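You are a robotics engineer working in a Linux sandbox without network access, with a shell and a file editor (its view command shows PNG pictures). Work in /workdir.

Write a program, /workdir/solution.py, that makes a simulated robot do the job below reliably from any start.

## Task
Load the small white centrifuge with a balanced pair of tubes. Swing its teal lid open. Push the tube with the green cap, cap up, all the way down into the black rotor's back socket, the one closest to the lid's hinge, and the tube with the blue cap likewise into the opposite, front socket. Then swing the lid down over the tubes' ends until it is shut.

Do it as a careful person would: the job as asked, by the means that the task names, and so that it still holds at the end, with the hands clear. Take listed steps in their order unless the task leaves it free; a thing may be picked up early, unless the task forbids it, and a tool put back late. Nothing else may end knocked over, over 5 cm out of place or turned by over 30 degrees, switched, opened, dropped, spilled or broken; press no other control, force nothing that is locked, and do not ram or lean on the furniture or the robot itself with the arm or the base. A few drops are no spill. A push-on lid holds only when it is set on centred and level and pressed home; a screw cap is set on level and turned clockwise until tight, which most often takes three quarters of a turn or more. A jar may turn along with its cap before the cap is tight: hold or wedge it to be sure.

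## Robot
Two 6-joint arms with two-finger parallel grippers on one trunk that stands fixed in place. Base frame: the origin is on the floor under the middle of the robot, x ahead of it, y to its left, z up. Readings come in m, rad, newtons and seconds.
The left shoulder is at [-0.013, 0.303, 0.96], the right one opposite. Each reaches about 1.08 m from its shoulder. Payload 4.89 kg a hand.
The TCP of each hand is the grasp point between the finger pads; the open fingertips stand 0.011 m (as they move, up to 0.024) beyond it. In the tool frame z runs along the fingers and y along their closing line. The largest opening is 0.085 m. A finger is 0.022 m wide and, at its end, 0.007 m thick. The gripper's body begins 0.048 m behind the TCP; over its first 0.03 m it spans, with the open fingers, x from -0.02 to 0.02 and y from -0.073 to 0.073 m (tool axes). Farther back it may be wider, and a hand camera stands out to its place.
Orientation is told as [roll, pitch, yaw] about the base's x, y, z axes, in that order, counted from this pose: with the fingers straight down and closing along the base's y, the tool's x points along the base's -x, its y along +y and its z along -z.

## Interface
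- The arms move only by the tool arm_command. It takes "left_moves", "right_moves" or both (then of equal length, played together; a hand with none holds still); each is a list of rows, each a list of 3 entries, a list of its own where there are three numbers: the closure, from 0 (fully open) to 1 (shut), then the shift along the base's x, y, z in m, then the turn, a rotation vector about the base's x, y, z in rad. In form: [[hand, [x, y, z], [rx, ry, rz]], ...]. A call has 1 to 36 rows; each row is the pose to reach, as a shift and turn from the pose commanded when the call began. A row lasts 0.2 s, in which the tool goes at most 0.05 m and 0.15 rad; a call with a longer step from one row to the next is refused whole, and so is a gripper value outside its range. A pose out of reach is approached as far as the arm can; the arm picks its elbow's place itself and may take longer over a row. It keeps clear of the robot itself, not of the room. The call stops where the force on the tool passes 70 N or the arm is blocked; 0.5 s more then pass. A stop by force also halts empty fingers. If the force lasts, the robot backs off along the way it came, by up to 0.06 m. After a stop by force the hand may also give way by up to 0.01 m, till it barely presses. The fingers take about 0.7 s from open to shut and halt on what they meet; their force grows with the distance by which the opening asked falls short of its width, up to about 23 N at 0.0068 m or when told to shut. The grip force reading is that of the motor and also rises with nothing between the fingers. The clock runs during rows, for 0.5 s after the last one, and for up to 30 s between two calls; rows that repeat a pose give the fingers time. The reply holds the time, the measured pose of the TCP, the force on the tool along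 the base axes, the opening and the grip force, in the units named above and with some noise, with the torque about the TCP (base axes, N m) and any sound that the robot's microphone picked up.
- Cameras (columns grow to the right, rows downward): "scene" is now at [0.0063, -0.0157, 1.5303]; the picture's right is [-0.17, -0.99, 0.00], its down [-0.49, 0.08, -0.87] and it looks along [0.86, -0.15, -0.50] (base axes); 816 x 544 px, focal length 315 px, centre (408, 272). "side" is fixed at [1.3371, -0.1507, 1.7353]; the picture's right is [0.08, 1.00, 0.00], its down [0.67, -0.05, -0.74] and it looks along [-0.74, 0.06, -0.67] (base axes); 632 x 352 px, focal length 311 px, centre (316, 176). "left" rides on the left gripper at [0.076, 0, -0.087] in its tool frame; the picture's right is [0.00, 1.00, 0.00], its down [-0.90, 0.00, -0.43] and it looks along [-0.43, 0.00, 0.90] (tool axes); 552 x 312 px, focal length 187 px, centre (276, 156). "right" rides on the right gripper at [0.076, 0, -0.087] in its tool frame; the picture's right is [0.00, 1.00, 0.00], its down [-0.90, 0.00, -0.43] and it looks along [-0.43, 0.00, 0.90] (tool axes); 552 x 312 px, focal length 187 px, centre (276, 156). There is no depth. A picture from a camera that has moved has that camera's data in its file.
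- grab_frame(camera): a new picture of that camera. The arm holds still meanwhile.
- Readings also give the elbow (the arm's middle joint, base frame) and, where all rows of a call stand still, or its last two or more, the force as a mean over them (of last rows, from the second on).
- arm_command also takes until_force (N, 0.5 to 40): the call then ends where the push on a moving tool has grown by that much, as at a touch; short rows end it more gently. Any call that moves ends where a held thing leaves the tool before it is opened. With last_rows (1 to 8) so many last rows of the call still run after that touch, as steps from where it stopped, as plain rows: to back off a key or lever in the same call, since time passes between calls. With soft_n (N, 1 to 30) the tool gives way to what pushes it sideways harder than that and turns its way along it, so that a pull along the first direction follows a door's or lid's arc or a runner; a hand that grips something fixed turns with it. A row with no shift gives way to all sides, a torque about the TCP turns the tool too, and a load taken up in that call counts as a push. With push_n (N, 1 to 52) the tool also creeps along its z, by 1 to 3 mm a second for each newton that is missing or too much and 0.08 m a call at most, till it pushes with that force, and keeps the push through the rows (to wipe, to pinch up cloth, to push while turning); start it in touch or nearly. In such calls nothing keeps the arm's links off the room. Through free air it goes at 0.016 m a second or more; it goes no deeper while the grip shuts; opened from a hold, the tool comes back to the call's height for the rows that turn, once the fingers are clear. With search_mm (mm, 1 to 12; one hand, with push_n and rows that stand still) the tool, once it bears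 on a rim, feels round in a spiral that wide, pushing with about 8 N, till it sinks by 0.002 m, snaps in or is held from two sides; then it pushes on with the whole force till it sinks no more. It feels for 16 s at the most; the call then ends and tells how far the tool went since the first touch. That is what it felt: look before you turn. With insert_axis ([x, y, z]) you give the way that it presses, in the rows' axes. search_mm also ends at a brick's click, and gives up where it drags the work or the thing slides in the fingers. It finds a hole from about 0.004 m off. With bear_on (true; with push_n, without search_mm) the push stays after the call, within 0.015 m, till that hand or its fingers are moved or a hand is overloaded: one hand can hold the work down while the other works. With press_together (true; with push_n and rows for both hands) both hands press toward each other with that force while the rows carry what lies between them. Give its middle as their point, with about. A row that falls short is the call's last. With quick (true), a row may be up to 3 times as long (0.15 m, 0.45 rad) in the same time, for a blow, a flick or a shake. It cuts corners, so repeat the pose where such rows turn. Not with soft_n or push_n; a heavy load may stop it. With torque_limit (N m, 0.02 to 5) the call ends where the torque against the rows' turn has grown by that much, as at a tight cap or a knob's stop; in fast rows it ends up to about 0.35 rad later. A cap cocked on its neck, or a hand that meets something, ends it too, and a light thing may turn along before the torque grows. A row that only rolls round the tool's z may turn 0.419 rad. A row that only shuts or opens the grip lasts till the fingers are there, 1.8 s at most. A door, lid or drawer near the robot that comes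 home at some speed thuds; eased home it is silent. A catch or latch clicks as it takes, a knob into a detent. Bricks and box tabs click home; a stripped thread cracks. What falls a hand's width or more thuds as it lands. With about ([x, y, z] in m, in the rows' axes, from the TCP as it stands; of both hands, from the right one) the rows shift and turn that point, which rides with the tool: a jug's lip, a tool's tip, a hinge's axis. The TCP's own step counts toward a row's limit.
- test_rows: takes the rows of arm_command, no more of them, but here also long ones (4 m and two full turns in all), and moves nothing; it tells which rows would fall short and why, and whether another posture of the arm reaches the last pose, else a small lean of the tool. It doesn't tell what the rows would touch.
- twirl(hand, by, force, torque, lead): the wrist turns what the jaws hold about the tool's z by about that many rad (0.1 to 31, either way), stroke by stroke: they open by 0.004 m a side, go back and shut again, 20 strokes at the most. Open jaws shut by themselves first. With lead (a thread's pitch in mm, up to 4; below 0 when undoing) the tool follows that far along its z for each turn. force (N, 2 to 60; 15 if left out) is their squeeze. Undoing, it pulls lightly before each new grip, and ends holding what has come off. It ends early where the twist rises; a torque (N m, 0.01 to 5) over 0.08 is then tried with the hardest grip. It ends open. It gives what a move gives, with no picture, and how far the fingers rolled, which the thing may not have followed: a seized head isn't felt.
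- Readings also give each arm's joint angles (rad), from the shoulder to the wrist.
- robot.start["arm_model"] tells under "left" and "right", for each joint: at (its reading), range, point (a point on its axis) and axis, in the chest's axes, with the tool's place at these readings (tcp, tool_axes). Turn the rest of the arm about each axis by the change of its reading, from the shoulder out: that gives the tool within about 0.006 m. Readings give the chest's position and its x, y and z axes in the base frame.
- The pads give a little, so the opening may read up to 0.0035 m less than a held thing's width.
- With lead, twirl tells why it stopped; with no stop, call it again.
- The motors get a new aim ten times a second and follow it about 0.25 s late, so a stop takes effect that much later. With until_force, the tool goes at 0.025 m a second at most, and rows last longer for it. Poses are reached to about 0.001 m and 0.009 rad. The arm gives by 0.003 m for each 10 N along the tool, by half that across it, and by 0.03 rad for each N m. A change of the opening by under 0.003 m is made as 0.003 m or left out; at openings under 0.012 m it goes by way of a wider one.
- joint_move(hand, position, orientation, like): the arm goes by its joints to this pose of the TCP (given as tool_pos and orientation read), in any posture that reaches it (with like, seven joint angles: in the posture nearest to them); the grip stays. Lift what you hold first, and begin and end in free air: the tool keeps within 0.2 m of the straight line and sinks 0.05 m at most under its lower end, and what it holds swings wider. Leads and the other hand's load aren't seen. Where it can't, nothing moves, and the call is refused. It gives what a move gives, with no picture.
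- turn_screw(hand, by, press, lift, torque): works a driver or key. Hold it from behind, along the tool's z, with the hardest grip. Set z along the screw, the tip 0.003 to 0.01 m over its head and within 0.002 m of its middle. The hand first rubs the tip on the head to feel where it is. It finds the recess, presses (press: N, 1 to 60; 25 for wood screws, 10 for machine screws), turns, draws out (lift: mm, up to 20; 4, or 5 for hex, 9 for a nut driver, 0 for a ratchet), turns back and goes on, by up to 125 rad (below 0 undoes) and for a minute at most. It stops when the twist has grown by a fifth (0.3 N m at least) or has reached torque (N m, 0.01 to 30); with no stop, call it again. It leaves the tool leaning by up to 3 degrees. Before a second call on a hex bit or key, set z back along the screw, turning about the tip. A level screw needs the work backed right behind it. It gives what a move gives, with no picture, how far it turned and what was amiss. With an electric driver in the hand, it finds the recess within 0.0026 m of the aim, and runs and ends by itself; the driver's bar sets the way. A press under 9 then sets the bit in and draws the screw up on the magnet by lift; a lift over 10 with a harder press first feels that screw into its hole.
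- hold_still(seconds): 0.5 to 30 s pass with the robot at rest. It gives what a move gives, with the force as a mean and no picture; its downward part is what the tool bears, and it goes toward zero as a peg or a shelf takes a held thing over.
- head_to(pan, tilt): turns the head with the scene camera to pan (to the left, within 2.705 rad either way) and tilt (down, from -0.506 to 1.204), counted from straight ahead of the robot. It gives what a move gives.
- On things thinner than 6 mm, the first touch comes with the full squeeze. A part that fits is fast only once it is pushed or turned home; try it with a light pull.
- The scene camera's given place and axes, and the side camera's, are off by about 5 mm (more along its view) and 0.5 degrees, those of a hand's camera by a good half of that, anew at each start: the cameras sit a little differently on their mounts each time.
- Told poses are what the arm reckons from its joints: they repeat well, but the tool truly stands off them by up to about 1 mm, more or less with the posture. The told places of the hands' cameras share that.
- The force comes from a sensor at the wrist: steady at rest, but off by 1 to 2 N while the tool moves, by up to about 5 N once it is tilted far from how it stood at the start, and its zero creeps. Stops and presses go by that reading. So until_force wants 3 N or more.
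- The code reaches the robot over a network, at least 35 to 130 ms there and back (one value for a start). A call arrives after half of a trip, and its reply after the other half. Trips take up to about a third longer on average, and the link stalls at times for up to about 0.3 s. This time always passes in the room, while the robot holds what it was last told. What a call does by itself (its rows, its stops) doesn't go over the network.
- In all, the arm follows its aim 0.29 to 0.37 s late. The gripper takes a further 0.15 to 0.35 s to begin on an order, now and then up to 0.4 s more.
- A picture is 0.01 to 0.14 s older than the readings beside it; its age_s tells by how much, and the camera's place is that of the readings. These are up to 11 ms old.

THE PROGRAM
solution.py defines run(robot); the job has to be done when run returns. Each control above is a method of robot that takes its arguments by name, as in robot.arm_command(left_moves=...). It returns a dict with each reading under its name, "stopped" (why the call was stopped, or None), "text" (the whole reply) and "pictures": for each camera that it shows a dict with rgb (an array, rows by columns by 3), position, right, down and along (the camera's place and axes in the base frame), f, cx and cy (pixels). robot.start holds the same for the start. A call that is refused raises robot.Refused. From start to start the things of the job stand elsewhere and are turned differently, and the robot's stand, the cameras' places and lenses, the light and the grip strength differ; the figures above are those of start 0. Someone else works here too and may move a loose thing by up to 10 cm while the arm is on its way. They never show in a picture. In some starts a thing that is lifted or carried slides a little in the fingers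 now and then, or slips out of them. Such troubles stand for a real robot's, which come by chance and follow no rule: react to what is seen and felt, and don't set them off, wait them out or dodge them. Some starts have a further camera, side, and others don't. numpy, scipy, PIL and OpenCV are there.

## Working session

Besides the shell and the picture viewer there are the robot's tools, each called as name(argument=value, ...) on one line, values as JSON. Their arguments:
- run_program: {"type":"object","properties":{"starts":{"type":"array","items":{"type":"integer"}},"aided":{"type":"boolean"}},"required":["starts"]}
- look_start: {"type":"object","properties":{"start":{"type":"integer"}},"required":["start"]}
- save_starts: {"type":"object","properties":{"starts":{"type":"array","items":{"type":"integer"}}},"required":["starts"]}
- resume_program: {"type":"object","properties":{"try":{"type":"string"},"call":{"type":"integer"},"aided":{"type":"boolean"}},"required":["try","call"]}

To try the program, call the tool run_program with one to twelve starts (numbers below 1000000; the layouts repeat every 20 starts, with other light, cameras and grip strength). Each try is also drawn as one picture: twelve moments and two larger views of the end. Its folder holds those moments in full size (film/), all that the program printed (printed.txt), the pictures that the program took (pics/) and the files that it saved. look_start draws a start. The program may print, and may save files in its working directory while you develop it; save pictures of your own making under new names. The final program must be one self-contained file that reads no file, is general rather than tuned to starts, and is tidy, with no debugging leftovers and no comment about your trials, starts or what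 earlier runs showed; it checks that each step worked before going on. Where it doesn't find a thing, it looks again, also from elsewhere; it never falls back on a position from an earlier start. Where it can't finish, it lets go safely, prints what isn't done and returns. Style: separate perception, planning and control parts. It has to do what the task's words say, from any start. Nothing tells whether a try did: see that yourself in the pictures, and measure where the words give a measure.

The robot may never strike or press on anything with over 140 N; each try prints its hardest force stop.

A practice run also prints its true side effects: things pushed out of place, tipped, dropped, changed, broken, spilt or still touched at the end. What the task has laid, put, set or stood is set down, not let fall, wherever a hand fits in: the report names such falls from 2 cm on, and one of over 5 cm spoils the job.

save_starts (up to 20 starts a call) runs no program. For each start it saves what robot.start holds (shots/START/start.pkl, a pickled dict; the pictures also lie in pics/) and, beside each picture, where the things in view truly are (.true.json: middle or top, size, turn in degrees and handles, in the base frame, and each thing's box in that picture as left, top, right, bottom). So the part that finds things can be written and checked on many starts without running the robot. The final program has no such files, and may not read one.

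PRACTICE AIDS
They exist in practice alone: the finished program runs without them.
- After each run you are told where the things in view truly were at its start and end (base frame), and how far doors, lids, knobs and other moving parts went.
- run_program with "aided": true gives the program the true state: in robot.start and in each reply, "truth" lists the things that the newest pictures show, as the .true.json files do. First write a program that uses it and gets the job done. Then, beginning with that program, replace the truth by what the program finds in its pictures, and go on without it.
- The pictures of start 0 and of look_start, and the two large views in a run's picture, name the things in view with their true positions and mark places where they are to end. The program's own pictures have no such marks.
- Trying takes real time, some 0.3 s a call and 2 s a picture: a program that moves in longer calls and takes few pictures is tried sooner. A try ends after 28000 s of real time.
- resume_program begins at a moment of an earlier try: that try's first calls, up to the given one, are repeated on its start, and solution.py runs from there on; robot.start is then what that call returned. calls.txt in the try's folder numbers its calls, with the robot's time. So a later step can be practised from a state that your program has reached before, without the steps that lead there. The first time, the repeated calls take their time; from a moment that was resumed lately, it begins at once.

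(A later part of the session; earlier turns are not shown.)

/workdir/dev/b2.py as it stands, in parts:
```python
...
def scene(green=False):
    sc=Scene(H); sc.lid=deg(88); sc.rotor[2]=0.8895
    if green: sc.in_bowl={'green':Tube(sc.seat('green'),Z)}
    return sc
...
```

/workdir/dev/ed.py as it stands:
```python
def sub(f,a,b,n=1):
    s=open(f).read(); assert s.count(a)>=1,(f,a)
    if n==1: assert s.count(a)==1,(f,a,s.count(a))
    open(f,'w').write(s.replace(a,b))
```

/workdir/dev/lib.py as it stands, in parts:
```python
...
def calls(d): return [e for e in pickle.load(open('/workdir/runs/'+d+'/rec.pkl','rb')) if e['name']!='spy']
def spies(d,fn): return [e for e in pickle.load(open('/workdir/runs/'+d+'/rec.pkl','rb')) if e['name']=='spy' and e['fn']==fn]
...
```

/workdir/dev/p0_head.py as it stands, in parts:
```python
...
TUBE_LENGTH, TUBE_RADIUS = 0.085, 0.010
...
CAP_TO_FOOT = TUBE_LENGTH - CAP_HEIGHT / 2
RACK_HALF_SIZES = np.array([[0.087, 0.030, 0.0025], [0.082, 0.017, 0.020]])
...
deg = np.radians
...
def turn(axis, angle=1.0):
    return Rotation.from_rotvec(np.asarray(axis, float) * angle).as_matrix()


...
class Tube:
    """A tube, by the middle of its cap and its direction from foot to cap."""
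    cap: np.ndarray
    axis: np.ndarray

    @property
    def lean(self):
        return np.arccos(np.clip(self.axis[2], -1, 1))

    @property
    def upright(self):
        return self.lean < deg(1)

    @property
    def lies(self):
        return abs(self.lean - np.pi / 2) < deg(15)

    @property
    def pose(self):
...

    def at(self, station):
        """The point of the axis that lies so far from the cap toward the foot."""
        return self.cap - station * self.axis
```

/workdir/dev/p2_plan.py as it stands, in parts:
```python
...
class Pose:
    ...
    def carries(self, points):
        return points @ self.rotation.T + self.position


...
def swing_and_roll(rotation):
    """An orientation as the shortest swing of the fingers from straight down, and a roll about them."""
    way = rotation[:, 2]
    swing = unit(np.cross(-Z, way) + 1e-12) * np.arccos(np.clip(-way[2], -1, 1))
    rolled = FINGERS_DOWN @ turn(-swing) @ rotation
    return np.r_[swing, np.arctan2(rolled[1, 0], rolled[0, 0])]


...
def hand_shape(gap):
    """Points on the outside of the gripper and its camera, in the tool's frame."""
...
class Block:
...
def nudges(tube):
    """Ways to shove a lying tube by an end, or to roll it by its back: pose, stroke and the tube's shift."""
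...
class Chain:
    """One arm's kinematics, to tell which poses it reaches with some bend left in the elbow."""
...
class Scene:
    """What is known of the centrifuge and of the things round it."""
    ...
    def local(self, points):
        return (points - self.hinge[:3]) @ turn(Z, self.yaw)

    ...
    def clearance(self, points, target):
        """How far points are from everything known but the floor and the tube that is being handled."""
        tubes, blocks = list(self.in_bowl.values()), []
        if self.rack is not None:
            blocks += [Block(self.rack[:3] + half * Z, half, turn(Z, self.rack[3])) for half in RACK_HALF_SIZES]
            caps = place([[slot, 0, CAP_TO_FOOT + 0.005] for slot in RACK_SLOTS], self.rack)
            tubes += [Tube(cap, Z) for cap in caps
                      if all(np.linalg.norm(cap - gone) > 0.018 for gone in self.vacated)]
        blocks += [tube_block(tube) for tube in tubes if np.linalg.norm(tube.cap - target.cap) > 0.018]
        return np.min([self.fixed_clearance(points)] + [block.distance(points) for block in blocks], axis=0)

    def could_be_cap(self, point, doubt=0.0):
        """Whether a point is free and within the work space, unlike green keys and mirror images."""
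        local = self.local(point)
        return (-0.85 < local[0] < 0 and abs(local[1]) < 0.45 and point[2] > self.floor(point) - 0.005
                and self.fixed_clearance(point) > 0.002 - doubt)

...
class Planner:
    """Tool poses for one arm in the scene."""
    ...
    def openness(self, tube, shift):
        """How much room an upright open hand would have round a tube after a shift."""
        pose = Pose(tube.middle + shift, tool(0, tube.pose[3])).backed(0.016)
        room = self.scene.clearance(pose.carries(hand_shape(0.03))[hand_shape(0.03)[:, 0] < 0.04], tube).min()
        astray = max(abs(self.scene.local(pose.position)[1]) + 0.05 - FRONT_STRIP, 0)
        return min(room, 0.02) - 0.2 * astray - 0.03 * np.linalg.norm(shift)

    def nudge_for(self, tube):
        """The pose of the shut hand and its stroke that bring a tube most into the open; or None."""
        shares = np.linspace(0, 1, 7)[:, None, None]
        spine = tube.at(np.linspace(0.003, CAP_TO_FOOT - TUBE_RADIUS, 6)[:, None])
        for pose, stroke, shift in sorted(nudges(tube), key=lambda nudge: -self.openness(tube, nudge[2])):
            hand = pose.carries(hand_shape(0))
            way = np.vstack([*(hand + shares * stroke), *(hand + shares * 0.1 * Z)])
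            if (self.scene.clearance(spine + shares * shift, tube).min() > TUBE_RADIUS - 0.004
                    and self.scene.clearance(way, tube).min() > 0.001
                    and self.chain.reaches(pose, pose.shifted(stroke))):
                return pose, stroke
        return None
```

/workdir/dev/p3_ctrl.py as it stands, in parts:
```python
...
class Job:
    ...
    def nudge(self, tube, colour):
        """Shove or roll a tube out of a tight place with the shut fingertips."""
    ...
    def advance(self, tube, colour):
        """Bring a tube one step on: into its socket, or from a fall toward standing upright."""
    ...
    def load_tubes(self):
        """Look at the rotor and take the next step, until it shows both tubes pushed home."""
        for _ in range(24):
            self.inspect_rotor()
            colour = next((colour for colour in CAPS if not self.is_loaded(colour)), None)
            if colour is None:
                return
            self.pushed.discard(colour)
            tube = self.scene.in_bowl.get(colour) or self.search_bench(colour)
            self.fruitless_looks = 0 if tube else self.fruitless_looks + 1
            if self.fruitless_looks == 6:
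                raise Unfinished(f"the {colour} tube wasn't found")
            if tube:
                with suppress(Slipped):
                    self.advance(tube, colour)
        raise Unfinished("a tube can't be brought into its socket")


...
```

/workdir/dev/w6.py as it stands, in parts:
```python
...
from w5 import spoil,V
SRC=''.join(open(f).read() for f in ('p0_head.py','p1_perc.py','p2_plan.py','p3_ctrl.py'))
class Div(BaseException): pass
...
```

```bash
cd /workdir/dev; cat b8.py; cat x_drop2.py; cat lib.py; cat p9_dev.py; cat res.sh; cat mkres.py; cat rs.py; cat rv.py; cat tr.py; cat ev.py; cat ed.py
```

```text
from lib import *
import time
for d,n in (('027_start76',-1),('027_start80',-1),('027_start66',1),('027_start64',-1)):
    rec=calls(d); sc=Scene(spies(d,'fit_shut_lid')[-1]['out']['pose']); sc.lid=deg(85); sc.rack=spies(d,'fit_rack')[n]['out']
    T=[Tube(**s['out'][0]) for s in spies(d,'fit_tube') if s['out'][1]>1.2]; t=[x for x in T if x.lies][n if n<0 else 0]
    sc.vacated=[x.cap for x in T if x.upright and x.cap[2]<0.85]
    pl=Planner(Chain(rec[0]['reply'],'right'),sc); print(d,t.cap,t.axis)
    for k in range(5):
        t0=time.time(); g=pl.grip_for(t,deg(18))
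        if g: print('  grip %.0f room %.4f'%(np.degrees(g.slant),pl.room_for(g,t)),g.pose.position,np.degrees(swing_and_roll(g.pose.rotation)).round(),'%.1fs'%(time.time()-t0)); pl.failed_grips.append(g); continue
        t0=time.time(); r=pl.nudge_for(t); print('  nudge',r and (r[0].position,np.degrees(swing_and_roll(r[0].rotation)).round(),r[1]),'%.1fs'%(time.time()-t0))
        if not r: break
        pl.failed_grips.clear(); L=np.linalg.norm(r[1]); t=Tube(t.cap+r[1]*(0.5 if abs(L-0.028)<1e-4 else (L-0.006)/L),t.axis)

_DROP = dict(done=False, n=0)
_ZONE = (-0.9, -0.27)
def _hook(p, name, kw, st):
    if name != "arm_command" or st[:3] != ["play", "move", "insert"] or _DROP["done"]: return
    key = next(k for k in kw if k.endswith("_moves")); rows = kw[key]; hand = key[:-6]
    if len(rows) < 12: return
    rng = np.random.default_rng(int(p.start["pictures"]["scene"]["f"] * 1000) + _SEED)
    which = int(rng.random() < 0.4)
    _DROP["n"] += 1
    if _DROP["n"] <= which: return
    hinge = [e for e in p.rec if e.get("fn") == "fit_shut_lid"][-1]["out"]["pose"]
    at = next(e["reply"] for e in p.rec[::-1] if "reply" in e and hand + "_tool_pos" in e["reply"])[hand + "_tool_pos"]
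    xs = np.array([at[0] + r[1][0] - hinge[0] for r in rows]); zs = np.array([at[2] + r[1][2] for r in rows])
    ok = np.flatnonzero((xs > _ZONE[0]) & (xs < _ZONE[1]) & (zs > 0.95) & (np.abs(np.gradient(xs)) + np.abs(np.gradient(zs)) > 0.01))
    k = max(int(rng.choice(ok)) - int(rng.integers(0, 2)), 1)
    rows = rows + [list(rows[-1]) for _ in range(10)]
    kw[key] = [[0.62 if k <= i < k + 3 else 1.0, r[1], r[2]] for i, r in enumerate(rows)][max(0, 0):k + 9][:36]
    _DROP["done"] = True
    print("DROP", which, k, round(xs[k], 3))
_HOOK = _hook
_SEED = 7
import pickle,numpy as np,cv2,sys
np.set_printoptions(precision=4,suppress=True,linewidth=200)
exec(open('/workdir/dev/p0_head.py').read()+open('/workdir/dev/p1_perc.py').read()+open('/workdir/dev/p2_plan.py').read())
def calls(d): return [e for e in pickle.load(open('/workdir/runs/'+d+'/rec.pkl','rb')) if e['name']!='spy']
def spies(d,fn): return [e for e in pickle.load(open('/workdir/runs/'+d+'/rec.pkl','rb')) if e['name']=='spy' and e['fn']==fn]
def view_of(rec,n,mount=None):
    e=rec[n]; c=e['kw']['camera']
    gap=None
    if c!='scene':
        k=n
        while c+'_gripper_width' not in rec[k]['reply']: k-=1
        gap=rec[k]['reply'][c+'_gripper_width']
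    if mount is None: mount=Camera(rec[0]["reply"]["pictures"][c])
    return View(e['reply']['pictures'][c],mount,gap)
def draw(view,polys,sc=2,col=(255,0,255),im=None):
    if im is None: im=cv2.resize(np.clip(view.rgb,0,255).astype(np.uint8),None,fx=sc,fy=sc,interpolation=cv2.INTER_CUBIC)
    for p in polys:
        p=np.asarray(p,float); px=(view.project(p)+0.5)*sc-0.5
        for q,d in zip(px,view.depth(p)):
            if d>0.02 and abs(q).max()<1e4: cv2.circle(im,(int(round(q[0])),int(round(q[1]))),0,col,1)
    return im
def save(ims,cols,f='/tmp/m.png'):
    while len(ims)%cols: ims.append(np.zeros_like(ims[0]))
    cv2.imwrite(f,np.vstack([np.hstack(ims[i:i+cols]) for i in range(0,len(ims),cols)])[...,::-1])


# ---- development wrapper
import pickle as _pickle, inspect as _inspect, time as _time
_real_run = run
class _Proxy:
    def __init__(s, robot):
        s._r = robot; s.Refused = robot.Refused; s.rec = []; s.last = robot.start
        s.start = {k: v for k, v in robot.start.items() if k != "truth"}
        s.rec.append(dict(name="start", stack=[], kw={}, reply=robot.start))
    def __getattr__(s, name):
        f = getattr(s._r, name)
        def call(**kw):
            st = [fr.function for fr in _inspect.stack(0)[1:]]
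            st = st[:st.index("run")] if "run" in st else st
            if _HOOK: _HOOK(s, name, kw, st)
            r = f(**kw); s.last = r
            s.rec.append(dict(name=name, stack=st[::-1], kw=kw, reply=r))
            return {k: v for k, v in r.items() if k != "truth"}
        return call
_HOOK = None
_P = None
def _plain(r):
    if isinstance(r, tuple): return tuple(map(_plain, r))
    return {k: _plain(v) for k, v in vars(r).items()} if hasattr(r, "__dict__") else r
def _spym(cls, name):
    f = getattr(cls, name)
    def g(*a, **k):
        t = _time.process_time(); r = f(*a, **k)
        _P.rec.append(dict(name="spy", fn=name, args=[], out=_plain(r), dt=_time.process_time() - t))
        return r
    setattr(cls, name, g)
for _n in ("grip_for", "put_down", "nudge_for"):
    if hasattr(Planner, _n): _spym(Planner, _n)
def _spy(name):
    f = globals()[name]
    def g(*a, **k):
        t = _time.process_time(); r = f(*a, **k)
        if name == "refit_tube" and not k.get("hold_height"): return r
        _P.rec.append(dict(name="spy", fn=name, args=[x for x in a if isinstance(x, (str, np.ndarray, float))], out=_plain(r), dt=_time.process_time() - t))
        return r
    globals()[name] = g
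for _n in [n for n in ("spot_lid", "fit_shut_lid", "lid_angle", "fit_rotor", "fit_tube", "fit_rack", "refit_tube") if n in globals()]: _spy(_n)
def run(robot):
    global _P
    _P = _Proxy(robot)
    try:
        _real_run(_P)
    finally:
        _pickle.dump(_P.rec, open("rec.pkl", "wb"))
#!/bin/bash
python3 mkres.py $1 $2 && ./build.sh dev x_res.py; sed -i 's/for _ in range(16):/for _ in range(7):/' ../solution.py
import sys,pickle,base64,zlib
from lib import *
d,n=sys.argv[1],int(sys.argv[2])
full=pickle.load(open('/workdir/runs/'+d+'/rec.pkl','rb')); k=-1; upto=[]
for e in full:
    k+=e['name']!='spy'
    if k>n: break
    upto.append(e)
sp=lambda fn:[e['out'] for e in upto if e.get('fn')==fn and e['out'] is not None]
st={k:v for k,v in full[0]['reply'].items() if k not in('truth','text')}
st['pictures']={c:dict(rgb=np.asarray(p['rgb'])[::4,::4].copy()) for c,p in st['pictures'].items()}
hand=[e['kw']['camera'] for e in upto if e['name']=='grab_frame'][-1]
D=dict(start=st,hinge=sp('fit_shut_lid')[-1]['pose'],lid=(sp('lid_angle') or [deg(86)])[-1],rotor=sp('fit_rotor')[-1],hand=hand,pushed=any('push_home' in e.get('stack',[]) for e in upto))
open('x_res.py','w').write('''
import base64 as _b, zlib as _z
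_D = _pickle.loads(_z.decompress(_b.b64decode(%r)))
_init = _Proxy.__init__
def _pinit(s, robot):
    _init(s, robot); s.start = {**_D["start"], **{k: v for k, v in s.start.items() if k not in ("pictures", "arm_model")}}
    s.rec[0]["reply"] = s.start
    s.rec.append(dict(name="spy", fn="fit_shut_lid", args=[], out=dict(pose=_D["hinge"]), dt=0))
_Proxy.__init__ = _pinit
def _do(self):
    self.arm, self.scene = Arm(self.robot, _D["hand"]), Scene(_D["hinge"])
    self.plan = Planner(Chain(self.robot.start, _D["hand"]), self.scene)
    self.scene.lid, self.scene.rotor = _D["lid"], _D["rotor"]["pose"]
    self.arm.camera.error, self.arm.camera.certainty = _D["rotor"]["mount_error"], _D["rotor"]["mount_certainty"]
    self.is_open = True
    if _D["pushed"]: self.pushed.add("green")
    self.free_spots = [self.scene.point([x, y, BENCH_TOP]) for x, y in ((-0.47, 0.14), (-0.5, 0.13))]
    self.load_tubes()
Job.do = _do
'''%base64.b64encode(zlib.compress(pickle.dumps(D))))
import sys,pickle,numpy as np
np.set_printoptions(precision=4,suppress=True,linewidth=200)
def load(d): return pickle.load(open(d+'/rec.pkl','rb'))
def short(o):
    if isinstance(o,tuple): return ' '.join(str(short(x)) for x in o)
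    if isinstance(o,float): return round(o,3)
    if not isinstance(o,dict): return o
    if 'support' in o: return '%s %s %s'%(o['pose'],np.round(o['support'],2),np.round(o['mount_error']*1000,1))
    if 'axis' in o: return 'cap %s axis %s'%(o['cap'],np.round(o['axis'],2))
    if 'slant' in o: return 'at %s z %s x %s gap %.3f slant %.0f'%(o['pose']['position'],np.round(o['pose']['rotation'][:,2],2),np.round(o['pose']['rotation'][:,0],2),o['gap'],np.degrees(o['slant']))
    return o
def main(d,lo=0,hi=10**6):
    rec=load(d)
    hand=None
    n=0
    for i,e in enumerate(rec):
        if e['name']!='spy' and e['name']!='start': n+=1
        if not lo<=n<=hi: continue
        if e['name']=='spy':
            o=e['out']
            o=short(o)
            print('      spy',e['fn'],[a for a in e['args'] if isinstance(a,str)],o,'dt %.1f'%e['dt']); continue
        r=e['reply']
        if e['name']=='start': continue
        k=e['kw']; h='left' if 'left_moves' in k or k.get('camera')=='left' else 'right'
        rows=k.get(h+'_moves')
        if e['name']=='grab_frame':
            print(n,'  look',k['camera'],'/'.join(e['stack'][1:-1])); continue
        if h+'_tool_pos' not in r: print(n,e['name'],k); continue
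        print(n,'%.0f'%r['clock'],'/'.join(e['stack'][1:-1])[-50:],h[0],len(rows) if rows else '',np.array(r[h+'_tool_pos']),'F',np.round(r[h+'_force'],1),'w %.4f'%r[h+'_gripper_width'],(r['stopped'] or '')[:60],r.get('heard',''))
if __name__=='__main__': main(sys.argv[1],*map(int,sys.argv[2:]))
import sys,pickle,numpy as np
from PIL import Image, ImageDraw
# rv.py out cols scale crop|- run:n,n,n ...
out,cols,sc,crop=sys.argv[1],int(sys.argv[2]),float(sys.argv[3]),sys.argv[4]
ims=[]
for a in sys.argv[5:]:
    d,ns=a.split(':'); rec=[e for e in pickle.load(open('/workdir/runs/'+d+'/rec.pkl','rb')) if e['name']!='spy']
    for n in ns.split(','):
        e=rec[int(n)]; p=e['reply']['pictures']; im=Image.fromarray(np.asarray(p[e['kw'].get('camera',list(p)[0])]['rgb']))
        if crop!='-': im=im.crop(tuple(map(int,crop.split(','))))
        ims.append((im,d+':'+n))
W=int(ims[0][0].width*sc);H=int(ims[0][0].height*sc)
M=Image.new('RGB',(W*cols,H*((len(ims)+cols-1)//cols)))
for i,(im,f) in enumerate(ims):
    k=min(W/im.width,H/im.height); im=im.resize((int(im.width*k),int(im.height*k)),Image.BICUBIC)
    ImageDraw.Draw(im).text((3,3),f,fill=(255,0,255)); M.paste(im,((i%cols)*W,(i//cols)*H))
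M.save(out)
from lib import *
d=sys.argv[1]; a,b=int(sys.argv[2]),int(sys.argv[3])
for n,e in list(enumerate(calls(d)))[a:b]:
    if e['name']=='grab_frame': print(n,e['reply'].get('clock'),[(np.round(t['centre'],3).tolist(),t['yaw']) for t in e['reply'].get('truth',[]) if 'tube' in t['name'] and t['tilt']>20])
import sys,glob,pickle,numpy as np
from rs import short
np.set_printoptions(precision=3,suppress=True,linewidth=200)
# compact event summary
for d in sorted(sum([glob.glob('/workdir/runs/'+a+'*') for a in sys.argv[1:]],[])):
    rec=pickle.load(open(d+'/rec.pkl','rb')); n=0; out=[]; last=None
    for e in rec[1:]:
        if e['name']=='spy':
            if e['fn']=='fit_tube': out.append('%s%s%s(%.1f)'%(e['args'][0][0],e['out'][0]['cap'],'' if e['out'][0]['axis'][2]>.999 else np.round(e['out'][0]['axis'],2),e['out'][1]))
            if e['fn']=='grip_for': out.append('grip:%s'%(e['out'] and '%.0f'%np.degrees(e['out']['slant'])))
            if e['fn']=='lid_angle': out.append('lid:%s'%(e['out'] and '%.1f'%np.degrees(e['out'])))
            continue
        n+=1; st=e['stack']; ph=next((s for s in ('search_bench','inspect_rotor','pick','insert','push_home','set_down','nudge','shut_lid','open_lid') if s in st),None)
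        if ph and ph!=last: out.append('\n   %d %s'%(n,ph) if ph in('inspect_rotor','shut_lid') else '%d %s'%(n,ph)); last=ph
        s=e['reply'].get('stopped')
        if s and 'force on the tool changed' not in s: out.append('!!%d %s'%(n,s[:70]))
    print(d[-12:],' '.join(out))
def sub(f,a,b,n=1):
    s=open(f).read(); assert s.count(a)>=1,(f,a)
    if n==1: assert s.count(a)==1,(f,a,s.count(a))
    open(f,'w').write(s.replace(a,b))
```

```bash
cd /workdir/dev; cat > b9.py <<'E'
from lib import *
d='027_start76'
rec=calls(d); sc=Scene(spies(d,'fit_shut_lid')[-1]['out']['pose']); sc.lid=deg(85); sc.rack=spies(d,'fit_rack')[-1]['out']
T=[Tube(**s['out'][0]) for s in spies(d,'fit_tube') if s['out'][1]>1.2]
for x in T: print(x, sc.local(x.cap), sc.local(x.at(0.075)))
t=[x for x in T if x.lies][-1]
sc.vacated=[x.cap for x in T if x.upright and x.cap[2]<0.85]
print('rack',sc.local(sc.rack[:3]),np.degrees(sc.rack[3]-sc.yaw), np.degrees(sc.yaw))
pl=Planner(Chain(rec[0]['reply'],'right'),sc)
shares = np.linspace(0, 1, 7)[:, None, None]
spine = t.at(np.linspace(0.003, CAP_TO_FOOT - TUBE_RADIUS, 6)[:, None])
print('now',sc.clearance(spine,t))
for pose, stroke, shift in sorted(nudges(t), key=lambda nudge: -pl.openness(t, nudge[2]))[::6][:40]:
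    hand = pose.carries(hand_shape(0))
    way = np.vstack([*(hand + shares * stroke), *(hand + shares * 0.1 * Z)])
    print(shift, '%.4f'%pl.openness(t,shift),'%.4f %.4f'%(sc.clearance(spine + shares * shift, t).min(), sc.clearance(way, t).min()), np.degrees(swing_and_roll(pose.rotation)).round())
E
python3 b9.py; python3 tr.py 027_start76 58 200; python3 rs.py ../runs/027_start76 58 | grep look | tail -8
```

```text
Tube(cap=array([ 0.5649, -0.1909,  0.8242]), axis=array([0., 0., 1.])) [-0.4803 -0.04   -0.1334] [-0.4803 -0.04   -0.2084]
Tube(cap=array([ 0.6211, -0.0666,  0.7524]), axis=array([-0.1169,  0.9931, -0.    ])) [-0.4241  0.0842 -0.2052] [-0.4153  0.0097 -0.2052]
rack [-0.4802  0.0202 -0.2174] 90.05695282638176 0.03953517775996025
now [0.0127 0.0112 0.0097 0.0082 0.0067 0.0052]
[-0.0152  0.1291  0.    ] -0.0013 0.0052 -0.0136 [  0.   0.   0. 173.]
[-0.0152  0.1291  0.    ] -0.0013 0.0052 -0.0096 [  0.   0.   0. 173.]
[-0.0152  0.1291  0.    ] -0.0013 0.0052 -0.0176 [  0.   0.   0. 173.]
[-0.0139 -0.0016  0.    ] -0.0131 0.0052 -0.0071 [  0.   0.   0. 173.]
[-0.0117  0.0993  0.    ] -0.0171 0.0052 -0.0136 [  0.   0.   0. 173.]
[-0.0117  0.0993  0.    ] -0.0171 0.0052 -0.0096 [  0.   0.   0. 173.]
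[-0.0117  0.0993  0.    ] -0.0171 0.0052 -0.0176 [  0.   0.   0. 173.]
[-0.0082  0.0695  0.    ] -0.0183 0.0052 -0.0136 [  0.   0.   0. 173.]
[-0.0082  0.0695  0.    ] -0.0183 0.0052 -0.0096 [  0.   0.   0. 173.]
[-0.0082  0.0695  0.    ] -0.0183 0.0052 -0.0176 [  0.   0.   0. 173.]
[-0.0047  0.0397  0.    ] -0.0196 0.0052 -0.0136 [  0.   0.   0. 173.]
[-0.0047  0.0397  0.    ] -0.0196 0.0052 -0.0096 [  0.   0.   0. 173.]
[-0.0047  0.0397  0.    ] -0.0196 0.0052 -0.0176 [  0.   0.   0. 173.]
[-0.0023  0.0199  0.    ] -0.0204 0.0052 -0.0136 [  0.   0.   0. 173.]
[-0.0023  0.0199  0.    ] -0.0204 0.0052 -0.0096 [  0.   0.   0. 173.]
[-0.0023  0.0199  0.    ] -0.0204 0.0052 -0.0176 [  0.   0.   0. 173.]
[ 0.0023 -0.0199 -0.    ] -0.0246 0.0028 -0.0037 [  0.   0.   0. 173.]
[ 0.0023 -0.0199 -0.    ] -0.0246 0.0028 -0.0013 [  0.   0.   0. 173.]
[ 0.0023 -0.0199 -0.    ] -0.0246 0.0028 -0.0077 [  0.   0.   0. 173.]
[ 0.0047 -0.0397 -0.    ] -0.0275 0.0005 -0.0060 [  0.   0.   0. 173.]
[ 0.0047 -0.0397 -0.    ] -0.0275 0.0005 -0.0021 [  0.   0.   0. 173.]
[ 0.0047 -0.0397 -0.    ] -0.0275 0.0005 -0.0100 [  0.   0.   0. 173.]
[ 0.0082 -0.0695 -0.    ] -0.0299 -0.0030 -0.0095 [  0.   0.   0. 173.]
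[ 0.0082 -0.0695 -0.    ] -0.0299 -0.0030 -0.0056 [  0.   0.   0. 173.]
[ 0.0082 -0.0695 -0.    ] -0.0299 -0.0030 -0.0135 [  0.   0.   0. 173.]
[ 0.0139  0.0016 -0.    ] -0.0303 -0.0088 -0.0294 [  0.   0.   0. 173.]
[ 0.0117 -0.0993 -0.    ] -0.0315 -0.0065 -0.0130 [  0.   0.   0. 173.]
[ 0.0117 -0.0993 -0.    ] -0.0315 -0.0065 -0.0090 [  0.   0.   0. 173.]
[ 0.0117 -0.0993 -0.    ] -0.0315 -0.0065 -0.0170 [  0.   0.   0. 173.]
[ 0.0152 -0.1291 -0.    ] -0.0345 -0.0100 -0.0165 [  0.   0.   0. 173.]
[ 0.0152 -0.1291 -0.    ] -0.0345 -0.0100 -0.0125 [  0.   0.   0. 173.]
[ 0.0152 -0.1291 -0.    ] -0.0345 -0.0100 -0.0205 [  0.   0.   0. 173.]
61 None [([0.621, -0.102, 0.751], -180.0)]
63 None [([0.621, -0.102, 0.751], -180.0)]
65 None [([0.621, -0.102, 0.751], -180.0)]
68 None [([0.621, -0.102, 0.751], -180.0)]
70 None [([0.621, -0.102, 0.751], -180.0)]
72 None [([0.621, -0.102, 0.751], -180.0)]
74 None [([0.621, -0.102, 0.751], -180.0)]
76 None [([0.621, -0.102, 0.751], -180.0)]
69 147 load_tubes/search_bench/look_round/look_from/move r 9 [ 0.4154 -0.2207  1.1177] F [ 0.3 -0.1  0.6] w 0.0852  
70   look right load_tubes/search_bench/look_round/look_from
71 153 load_tubes/search_bench/look_round/look_from/move r 25 [ 0.6301 -0.09    0.9445] F [-0.8  0.4  1.2] w 0.0852  
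72   look right load_tubes/search_bench/look_round/look_from
73 157 load_tubes/search_bench/look_round/look_from/move r 14 [ 0.6295 -0.0898  0.9448] F [-1.2  0.3 -0.2] w 0.0852  
74   look right load_tubes/search_bench/look_round/look_from
75 160 load_tubes/search_bench/look_round/look_from/move r 14 [ 0.6294 -0.0897  0.945 ] F [-0.2  0.5  0.9] w 0.0852  
76   look right load_tubes/search_bench/look_round/look_from
```

```bash
cd /workdir/dev; python3 rv.py /tmp/m.png 2 1.6 - 027_start76:70,72,74,76; python3 - <<'E'
from lib import *
rec=calls('027_start76')
for t in rec[76]['reply']['truth']: print({k:v for k,v in t.items() if k!='box'})
E
```

```text
{'name': 'centrifuge lid', 'centre': [1.041, -0.15, 1.117], 'handles': [[1.037, -0.15, 1.3]], 'moves': 'turns', 'axis': [0.0, 1.0, 0.0], 'pivot': [1.045, -0.15, 0.957], 'now': 88.6, 'shut_open': [0.0, 95.0]}
{'name': 'suspension tube', 'centre': [0.621, -0.102, 0.751], 'size': [0.022, 0.022, 0.085], 'yaw': -180.0, 'tilt': 90, 'foot_top_z': [0.739, 0.763]}
{'name': 'centrifuge back socket', 'top': [0.942, -0.15, 0.85], 'size': [0.028, 0.028], 'yaw': -90.0}
{'name': 'suspension tube', 'centre': [0.565, -0.07, 0.787], 'size': [0.022, 0.022, 0.085], 'yaw': 180.0, 'tilt': 0, 'foot_top_z': [0.745, 0.83]}
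{'name': 'centrifuge start key', 'centre': [0.664, -0.09, 0.802], 'handles': [[0.662, -0.09, 0.805]], 'moves': 'slides', 'axis': [0.62, 0.0, -0.78], 'now': -0.0, 'shut_open': [0.0, 0.003]}
{'name': 'suspension tube', 'centre': [0.566, -0.112, 0.787], 'size': [0.022, 0.022, 0.085], 'yaw': -173.0, 'tilt': 0, 'foot_top_z': [0.745, 0.83]}
{'name': 'suspension tube', 'centre': [0.565, -0.15, 0.787], 'size': [0.022, 0.022, 0.085], 'yaw': 162.0, 'tilt': 0, 'foot_top_z': [0.745, 0.83]}
{'name': 'centrifuge timer dial', 'centre': [0.677, -0.22, 0.826], 'handles': [[0.676, -0.22, 0.828]], 'moves': 'turns', 'axis': [0.62, 0.0, -0.78], 'pivot': [0.685, -0.22, 0.817], 'now': 0.0, 'shut_open': [0.0, 120.0]}
{'name': 'spin rack', 'centre': [0.565, -0.13, 0.76], 'size': [0.174, 0.06, 0.04], 'yaw': -90.0, 'tilt': 0, 'foot_top_z': [0.74, 0.78]}
{'name': 'centrifuge power switch', 'centre': [0.8, 0.018, 0.795], 'handles': [[0.8, 0.021, 0.781]], 'moves': 'turns', 'axis': [1.0, 0.0, 0.0], 'pivot': [0.8, 0.019, 0.795], 'now': -7.0, 'shut_open': [-7.0, 7.0]}
{'name': 'centrifuge rotor', 'centre': [0.88, -0.15, 0.851], 'moves': 'turns', 'axis': [0.0, 0.0, 1.0], 'pivot': [0.88, -0.15, 0.85], 'now': 0.0, 'shut_open': [0.0, 360.0]}
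{'name': 'planetary mill timer dial', 'centre': [0.617, 0.24, 0.833], 'handles': [[0.616, 0.24, 0.835]], 'moves': 'turns', 'axis': [0.65, 0.0, -0.76], 'pivot': [0.625, 0.24, 0.824], 'now': 0.0, 'shut_open': [0.0, 120.0]}
{'name': 'grinding ball', 'centre': [0.447, 0.168, 0.754], 'size': [0.02, 0.02, 0.02], 'yaw': 180.0, 'tilt': 0, 'foot_top_z': [0.744, 0.764]}
{'name': 'mortar', 'centre': [0.7, -0.43, 0.785], 'size': [0.13, 0.127, 0.09], 'yaw': 180.0, 'tilt': 0, 'foot_top_z': [0.74, 0.83]}
{'name': 'grinding ball', 'centre': [0.413, 0.168, 0.754], 'size': [0.02, 0.02, 0.02], 'yaw': 180.0, 'tilt': 0, 'foot_top_z': [0.744, 0.764]}
{'name': 'ball dish', 'centre': [0.43, 0.181, 0.752], 'size': [0.097, 0.098, 0.023], 'yaw': 80.0, 'tilt': 0, 'foot_top_z': [0.74, 0.763]}
```

View /tmp/m.png

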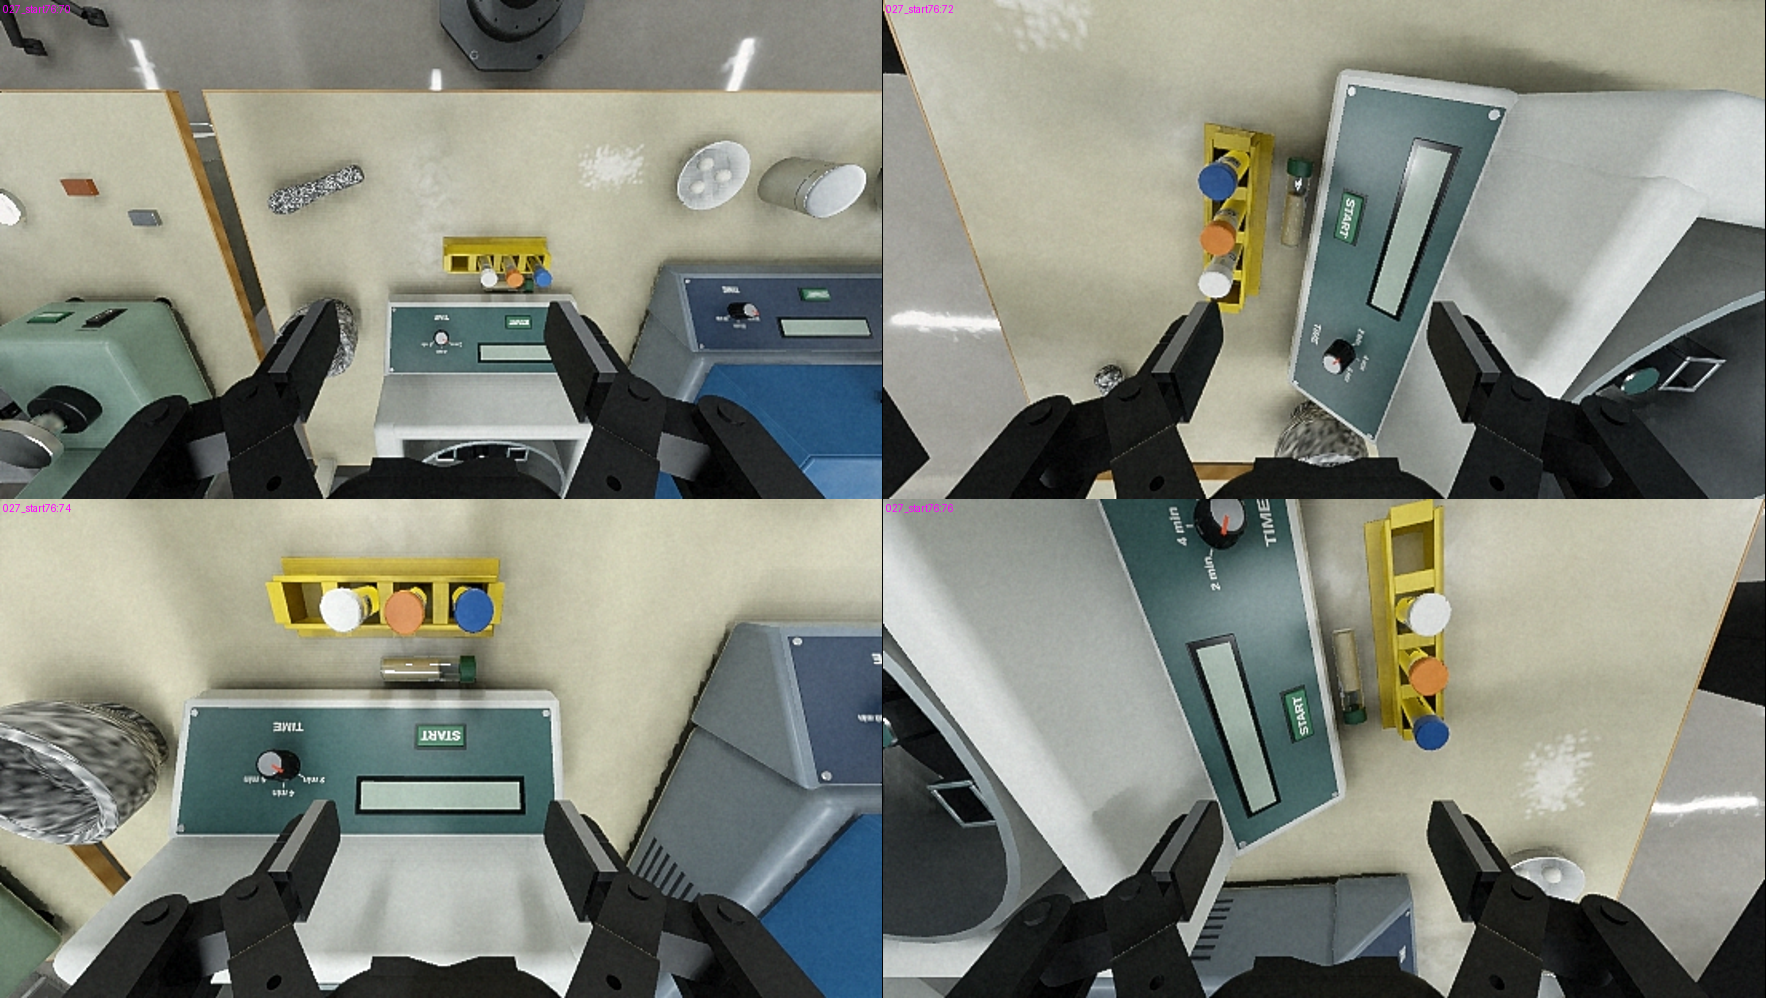

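```bash
cd /workdir/dev; cat > /tmp/e.py <<'E'
from ed import sub
sub('p0_head.py','''    def at(self, station):
''','''    @property
    def spine(self):
        return self.at(np.linspace(0.003, CAP_TO_FOOT - TUBE_RADIUS, 6)[:, None])

    def at(self, station):
''')
sub('p2_plan.py','''            blocks += [Block(self.rack[:3] + half * Z, half, turn(Z, self.rack[3])) for half in RACK_HALF_SIZES]
''','''            rotation = turn(Z, self.rack[3])
            blocks += [Block(self.rack[:3] + half * Z, half, rotation) for half in RACK_HALF_SIZES]
''')
sub('p2_plan.py','''    def could_be_cap(self, point, doubt=0.0):
''','''    def settled(self, tube):
        """A lying tube, turned about its cap as little as it takes to free it from what it seems to cut."""
        skews = deg(sorted(range(-10, 11), key=abs)) if tube.lies else []
        trials = (Tube(tube.cap, turn(Z, skew) @ tube.axis) for skew in skews)
        return next((trial for trial in trials if self.clearance(trial.spine, tube).min() > TUBE_RADIUS), tube)

    def could_be_cap(self, point, doubt=0.0):
''')
sub('p2_plan.py','''        spine = tube.at(np.linspace(0.003, CAP_TO_FOOT - TUBE_RADIUS, 6)[:, None])
''','')
sub('p2_plan.py','clearance(spine + shares','clearance(tube.spine + shares')
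sub('p3_ctrl.py','''                    self.advance(tube, colour)''','''                    self.advance(self.scene.settled(tube), colour)''')
sub('b8.py',"print(d,t.cap,t.axis)","t=sc.settled(t); print(d,t.cap,t.axis)")
E
PYTHONPATH=. python3 /tmp/e.py; python3 b8.py; awk 'length>110{print FILENAME": "FNR": "length}' p[0-3]*.py
```

```text
027_start76 [ 0.6211 -0.0666  0.7524] [-0.0299  0.9996 -0.    ]
  grip -81 room -0.0056 [ 0.6123 -0.0664  0.7727] [ -9. -18.   0.  90.] 6.9s
  grip 85 room -0.0054 [ 0.6125 -0.0774  0.7735] [ -5. -18.   0. -91.] 7.1s
  grip -85 room -0.0061 [ 0.6132 -0.0917  0.7729] [ -5. -18.   0.  89.] 7.1s
  nudge (array([ 0.6198, -0.1577,  0.7734]), array([ 0.,  0.,  0., -2.]), array([-0.0041,  0.1359,  0.    ])) 0.2s
  grip 90 room 0.0181 [0.6178 0.0453 0.7664] [  0.   0.   0. -92.] 0.5s
027_start80 [ 0.6368 -0.1721  0.7499] [ 0.072  -0.9974  0.    ]
  grip -85 room 0.0015 [ 0.6408 -0.1708  0.7728] [  5.   7.   0. -94.] 6.4s
  grip 84 room 0.0022 [ 0.6414 -0.1713  0.7741] [ 5.  7.  0. 86.] 6.3s
  grip 92 room -0.0034 [ 0.64   -0.1395  0.7677] [-3. 12.  0. 86.] 6.5s
  nudge (array([ 0.6382, -0.1921,  0.7709]), array([ 0.,  0.,  0., -4.]), array([-0.0098,  0.1356, -0.    ])) 0.1s
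  grip -90 room 0.0092 [ 0.6249 -0.0076  0.7639] [ -0.   0.   0. -94.] 0.3s
027_start66 [ 0.6153 -0.4257  0.7518] [-0.6236 -0.7818  0.    ]
  grip -55 room 0.0885 [ 0.6132 -0.4283  0.7679] [ 27. -22.   0. -51.] 0.1s
  grip 55 room 0.0885 [ 0.6132 -0.4283  0.7679] [ 27. -22.   0. 129.] 0.1s
  grip -90 room 0.0201 [ 0.6577 -0.3725  0.7658] [ -0.   0.   0. -51.] 0.3s
  nudge (array([ 0.6028, -0.4413,  0.7728]), array([ 0.,  0.,  0., 39.]), array([ 0.0162,  0.0203, -0.    ])) 0.1s
  grip -55 room 0.0701 [ 0.6257 -0.4126  0.7679] [ 27. -22.   0. -51.] 0.2s
027_start64 [ 0.331  -0.1007  0.7501] [-0.5581 -0.8298  0.    ]
  grip -55 room 0.0743 [ 0.3291 -0.1034  0.7663] [ 29. -20.   0. -56.] 0.1s
  grip 55 room 0.0743 [ 0.3291 -0.1034  0.7663] [ 29. -20.   0. 124.] 0.1s
  grip -90 room 0.0451 [ 0.3505 -0.0716  0.7641] [  0.   0.   0. -56.] 0.1s
  nudge (array([ 0.3508, -0.0712,  0.7791]), array([ 0.,  0.,  0., 34.]), array([ 0.0232, -0.0156,  0.    ])) 0.1s
  grip -55 room 0.0625 [ 0.3408 -0.1112  0.7663] [ 29. -20.   0. -56.] 0.1s
p2_plan.py: 299: 111
```

```bash
cd /workdir/dev; cat b3.py; grep -n is_near p*.py; python3 b3.py
```

```text
from b2 import *
import time
st=calls('012_start27')[0]['reply']
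for k,t in CASES.items():
    sc=scene(k=='28'); pl=Planner(Chain(st,'right'),sc); t0=time.time(); g=pl.grip_for(t,deg(18))
    if g is None: print(k,None); continue
    R=g.pose.rotation; tip=g.pose.carries(np.array([[x,0,FINGER_REACH] for x in(-.007,.007)])); n=unit(R[:,2]-t.axis*(R[:,2]@t.axis))
    print(k,'%.1fs'%(time.time()-t0),'slant %.0f gap %.3f room %.4f bite %.4f slope %.0f'%(np.degrees(g.slant),g.gap,pl.room_for(g,t),((tip-t.cap)@n).max(),np.degrees(np.arcsin(R[2,1]))),'station %.3f'%((t.cap-tip.mean(0))@t.axis),np.degrees(swing_and_roll(R)).round(),pl.put_down(g,np.array([.55,-.05,.741])) is not None)
p2_plan.py:30:    def is_near(self, other, distance, angle):
p2_plan.py:431:        failures = sum(grip.pose.is_near(failed.pose, 0.025, deg(28)) for failed in self.failed_grips)
15 4.9s slant 80 gap 0.028 room -0.0013 bite -0.0005 slope -27 station 0.054 [-15. -24.   0. -77.] True
16 4.7s slant -103 gap 0.028 room 0.0022 bite 0.0048 slope -13 station 0.008 [-16.   8.   0. -19.] True
19 5.1s slant 83 gap 0.028 room -0.0010 bite 0.0000 slope -29 station 0.033 [-22. -20.   0. -49.] True
23 5.1s slant -96 gap 0.028 room -0.0037 bite 0.0008 slope -25 station 0.014 [13. 25.  0. 89.] True
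24 5.2s slant -85 gap 0.028 room 0.0017 bite 0.0025 slope -23 station 0.039 [-18.  15.   0.  52.] True
27 5.1s slant 92 gap 0.028 room 0.0029 bite 0.0050 slope -15 station 0.044 [-11. -11.   0. -38.] True
28 4.3s slant 92 gap 0.028 room 0.0005 bite 0.0050 slope 5 station 0.048 [ 5. -2.  0.  1.] True
29 4.7s slant -99 gap 0.028 room -0.0023 bite 0.0020 slope -27 station 0.041 [-26. -11.   0. -10.] True
30 5.5s slant 87 gap 0.028 room 0.0004 bite -0.0024 slope -25 station 0.038 [-18. -19.   0. -55.] True
32 3.8s slant 111 gap 0.028 room -0.0006 bite 0.0041 slope -3 station 0.006 [ -4. -21.   0.   4.] True
```

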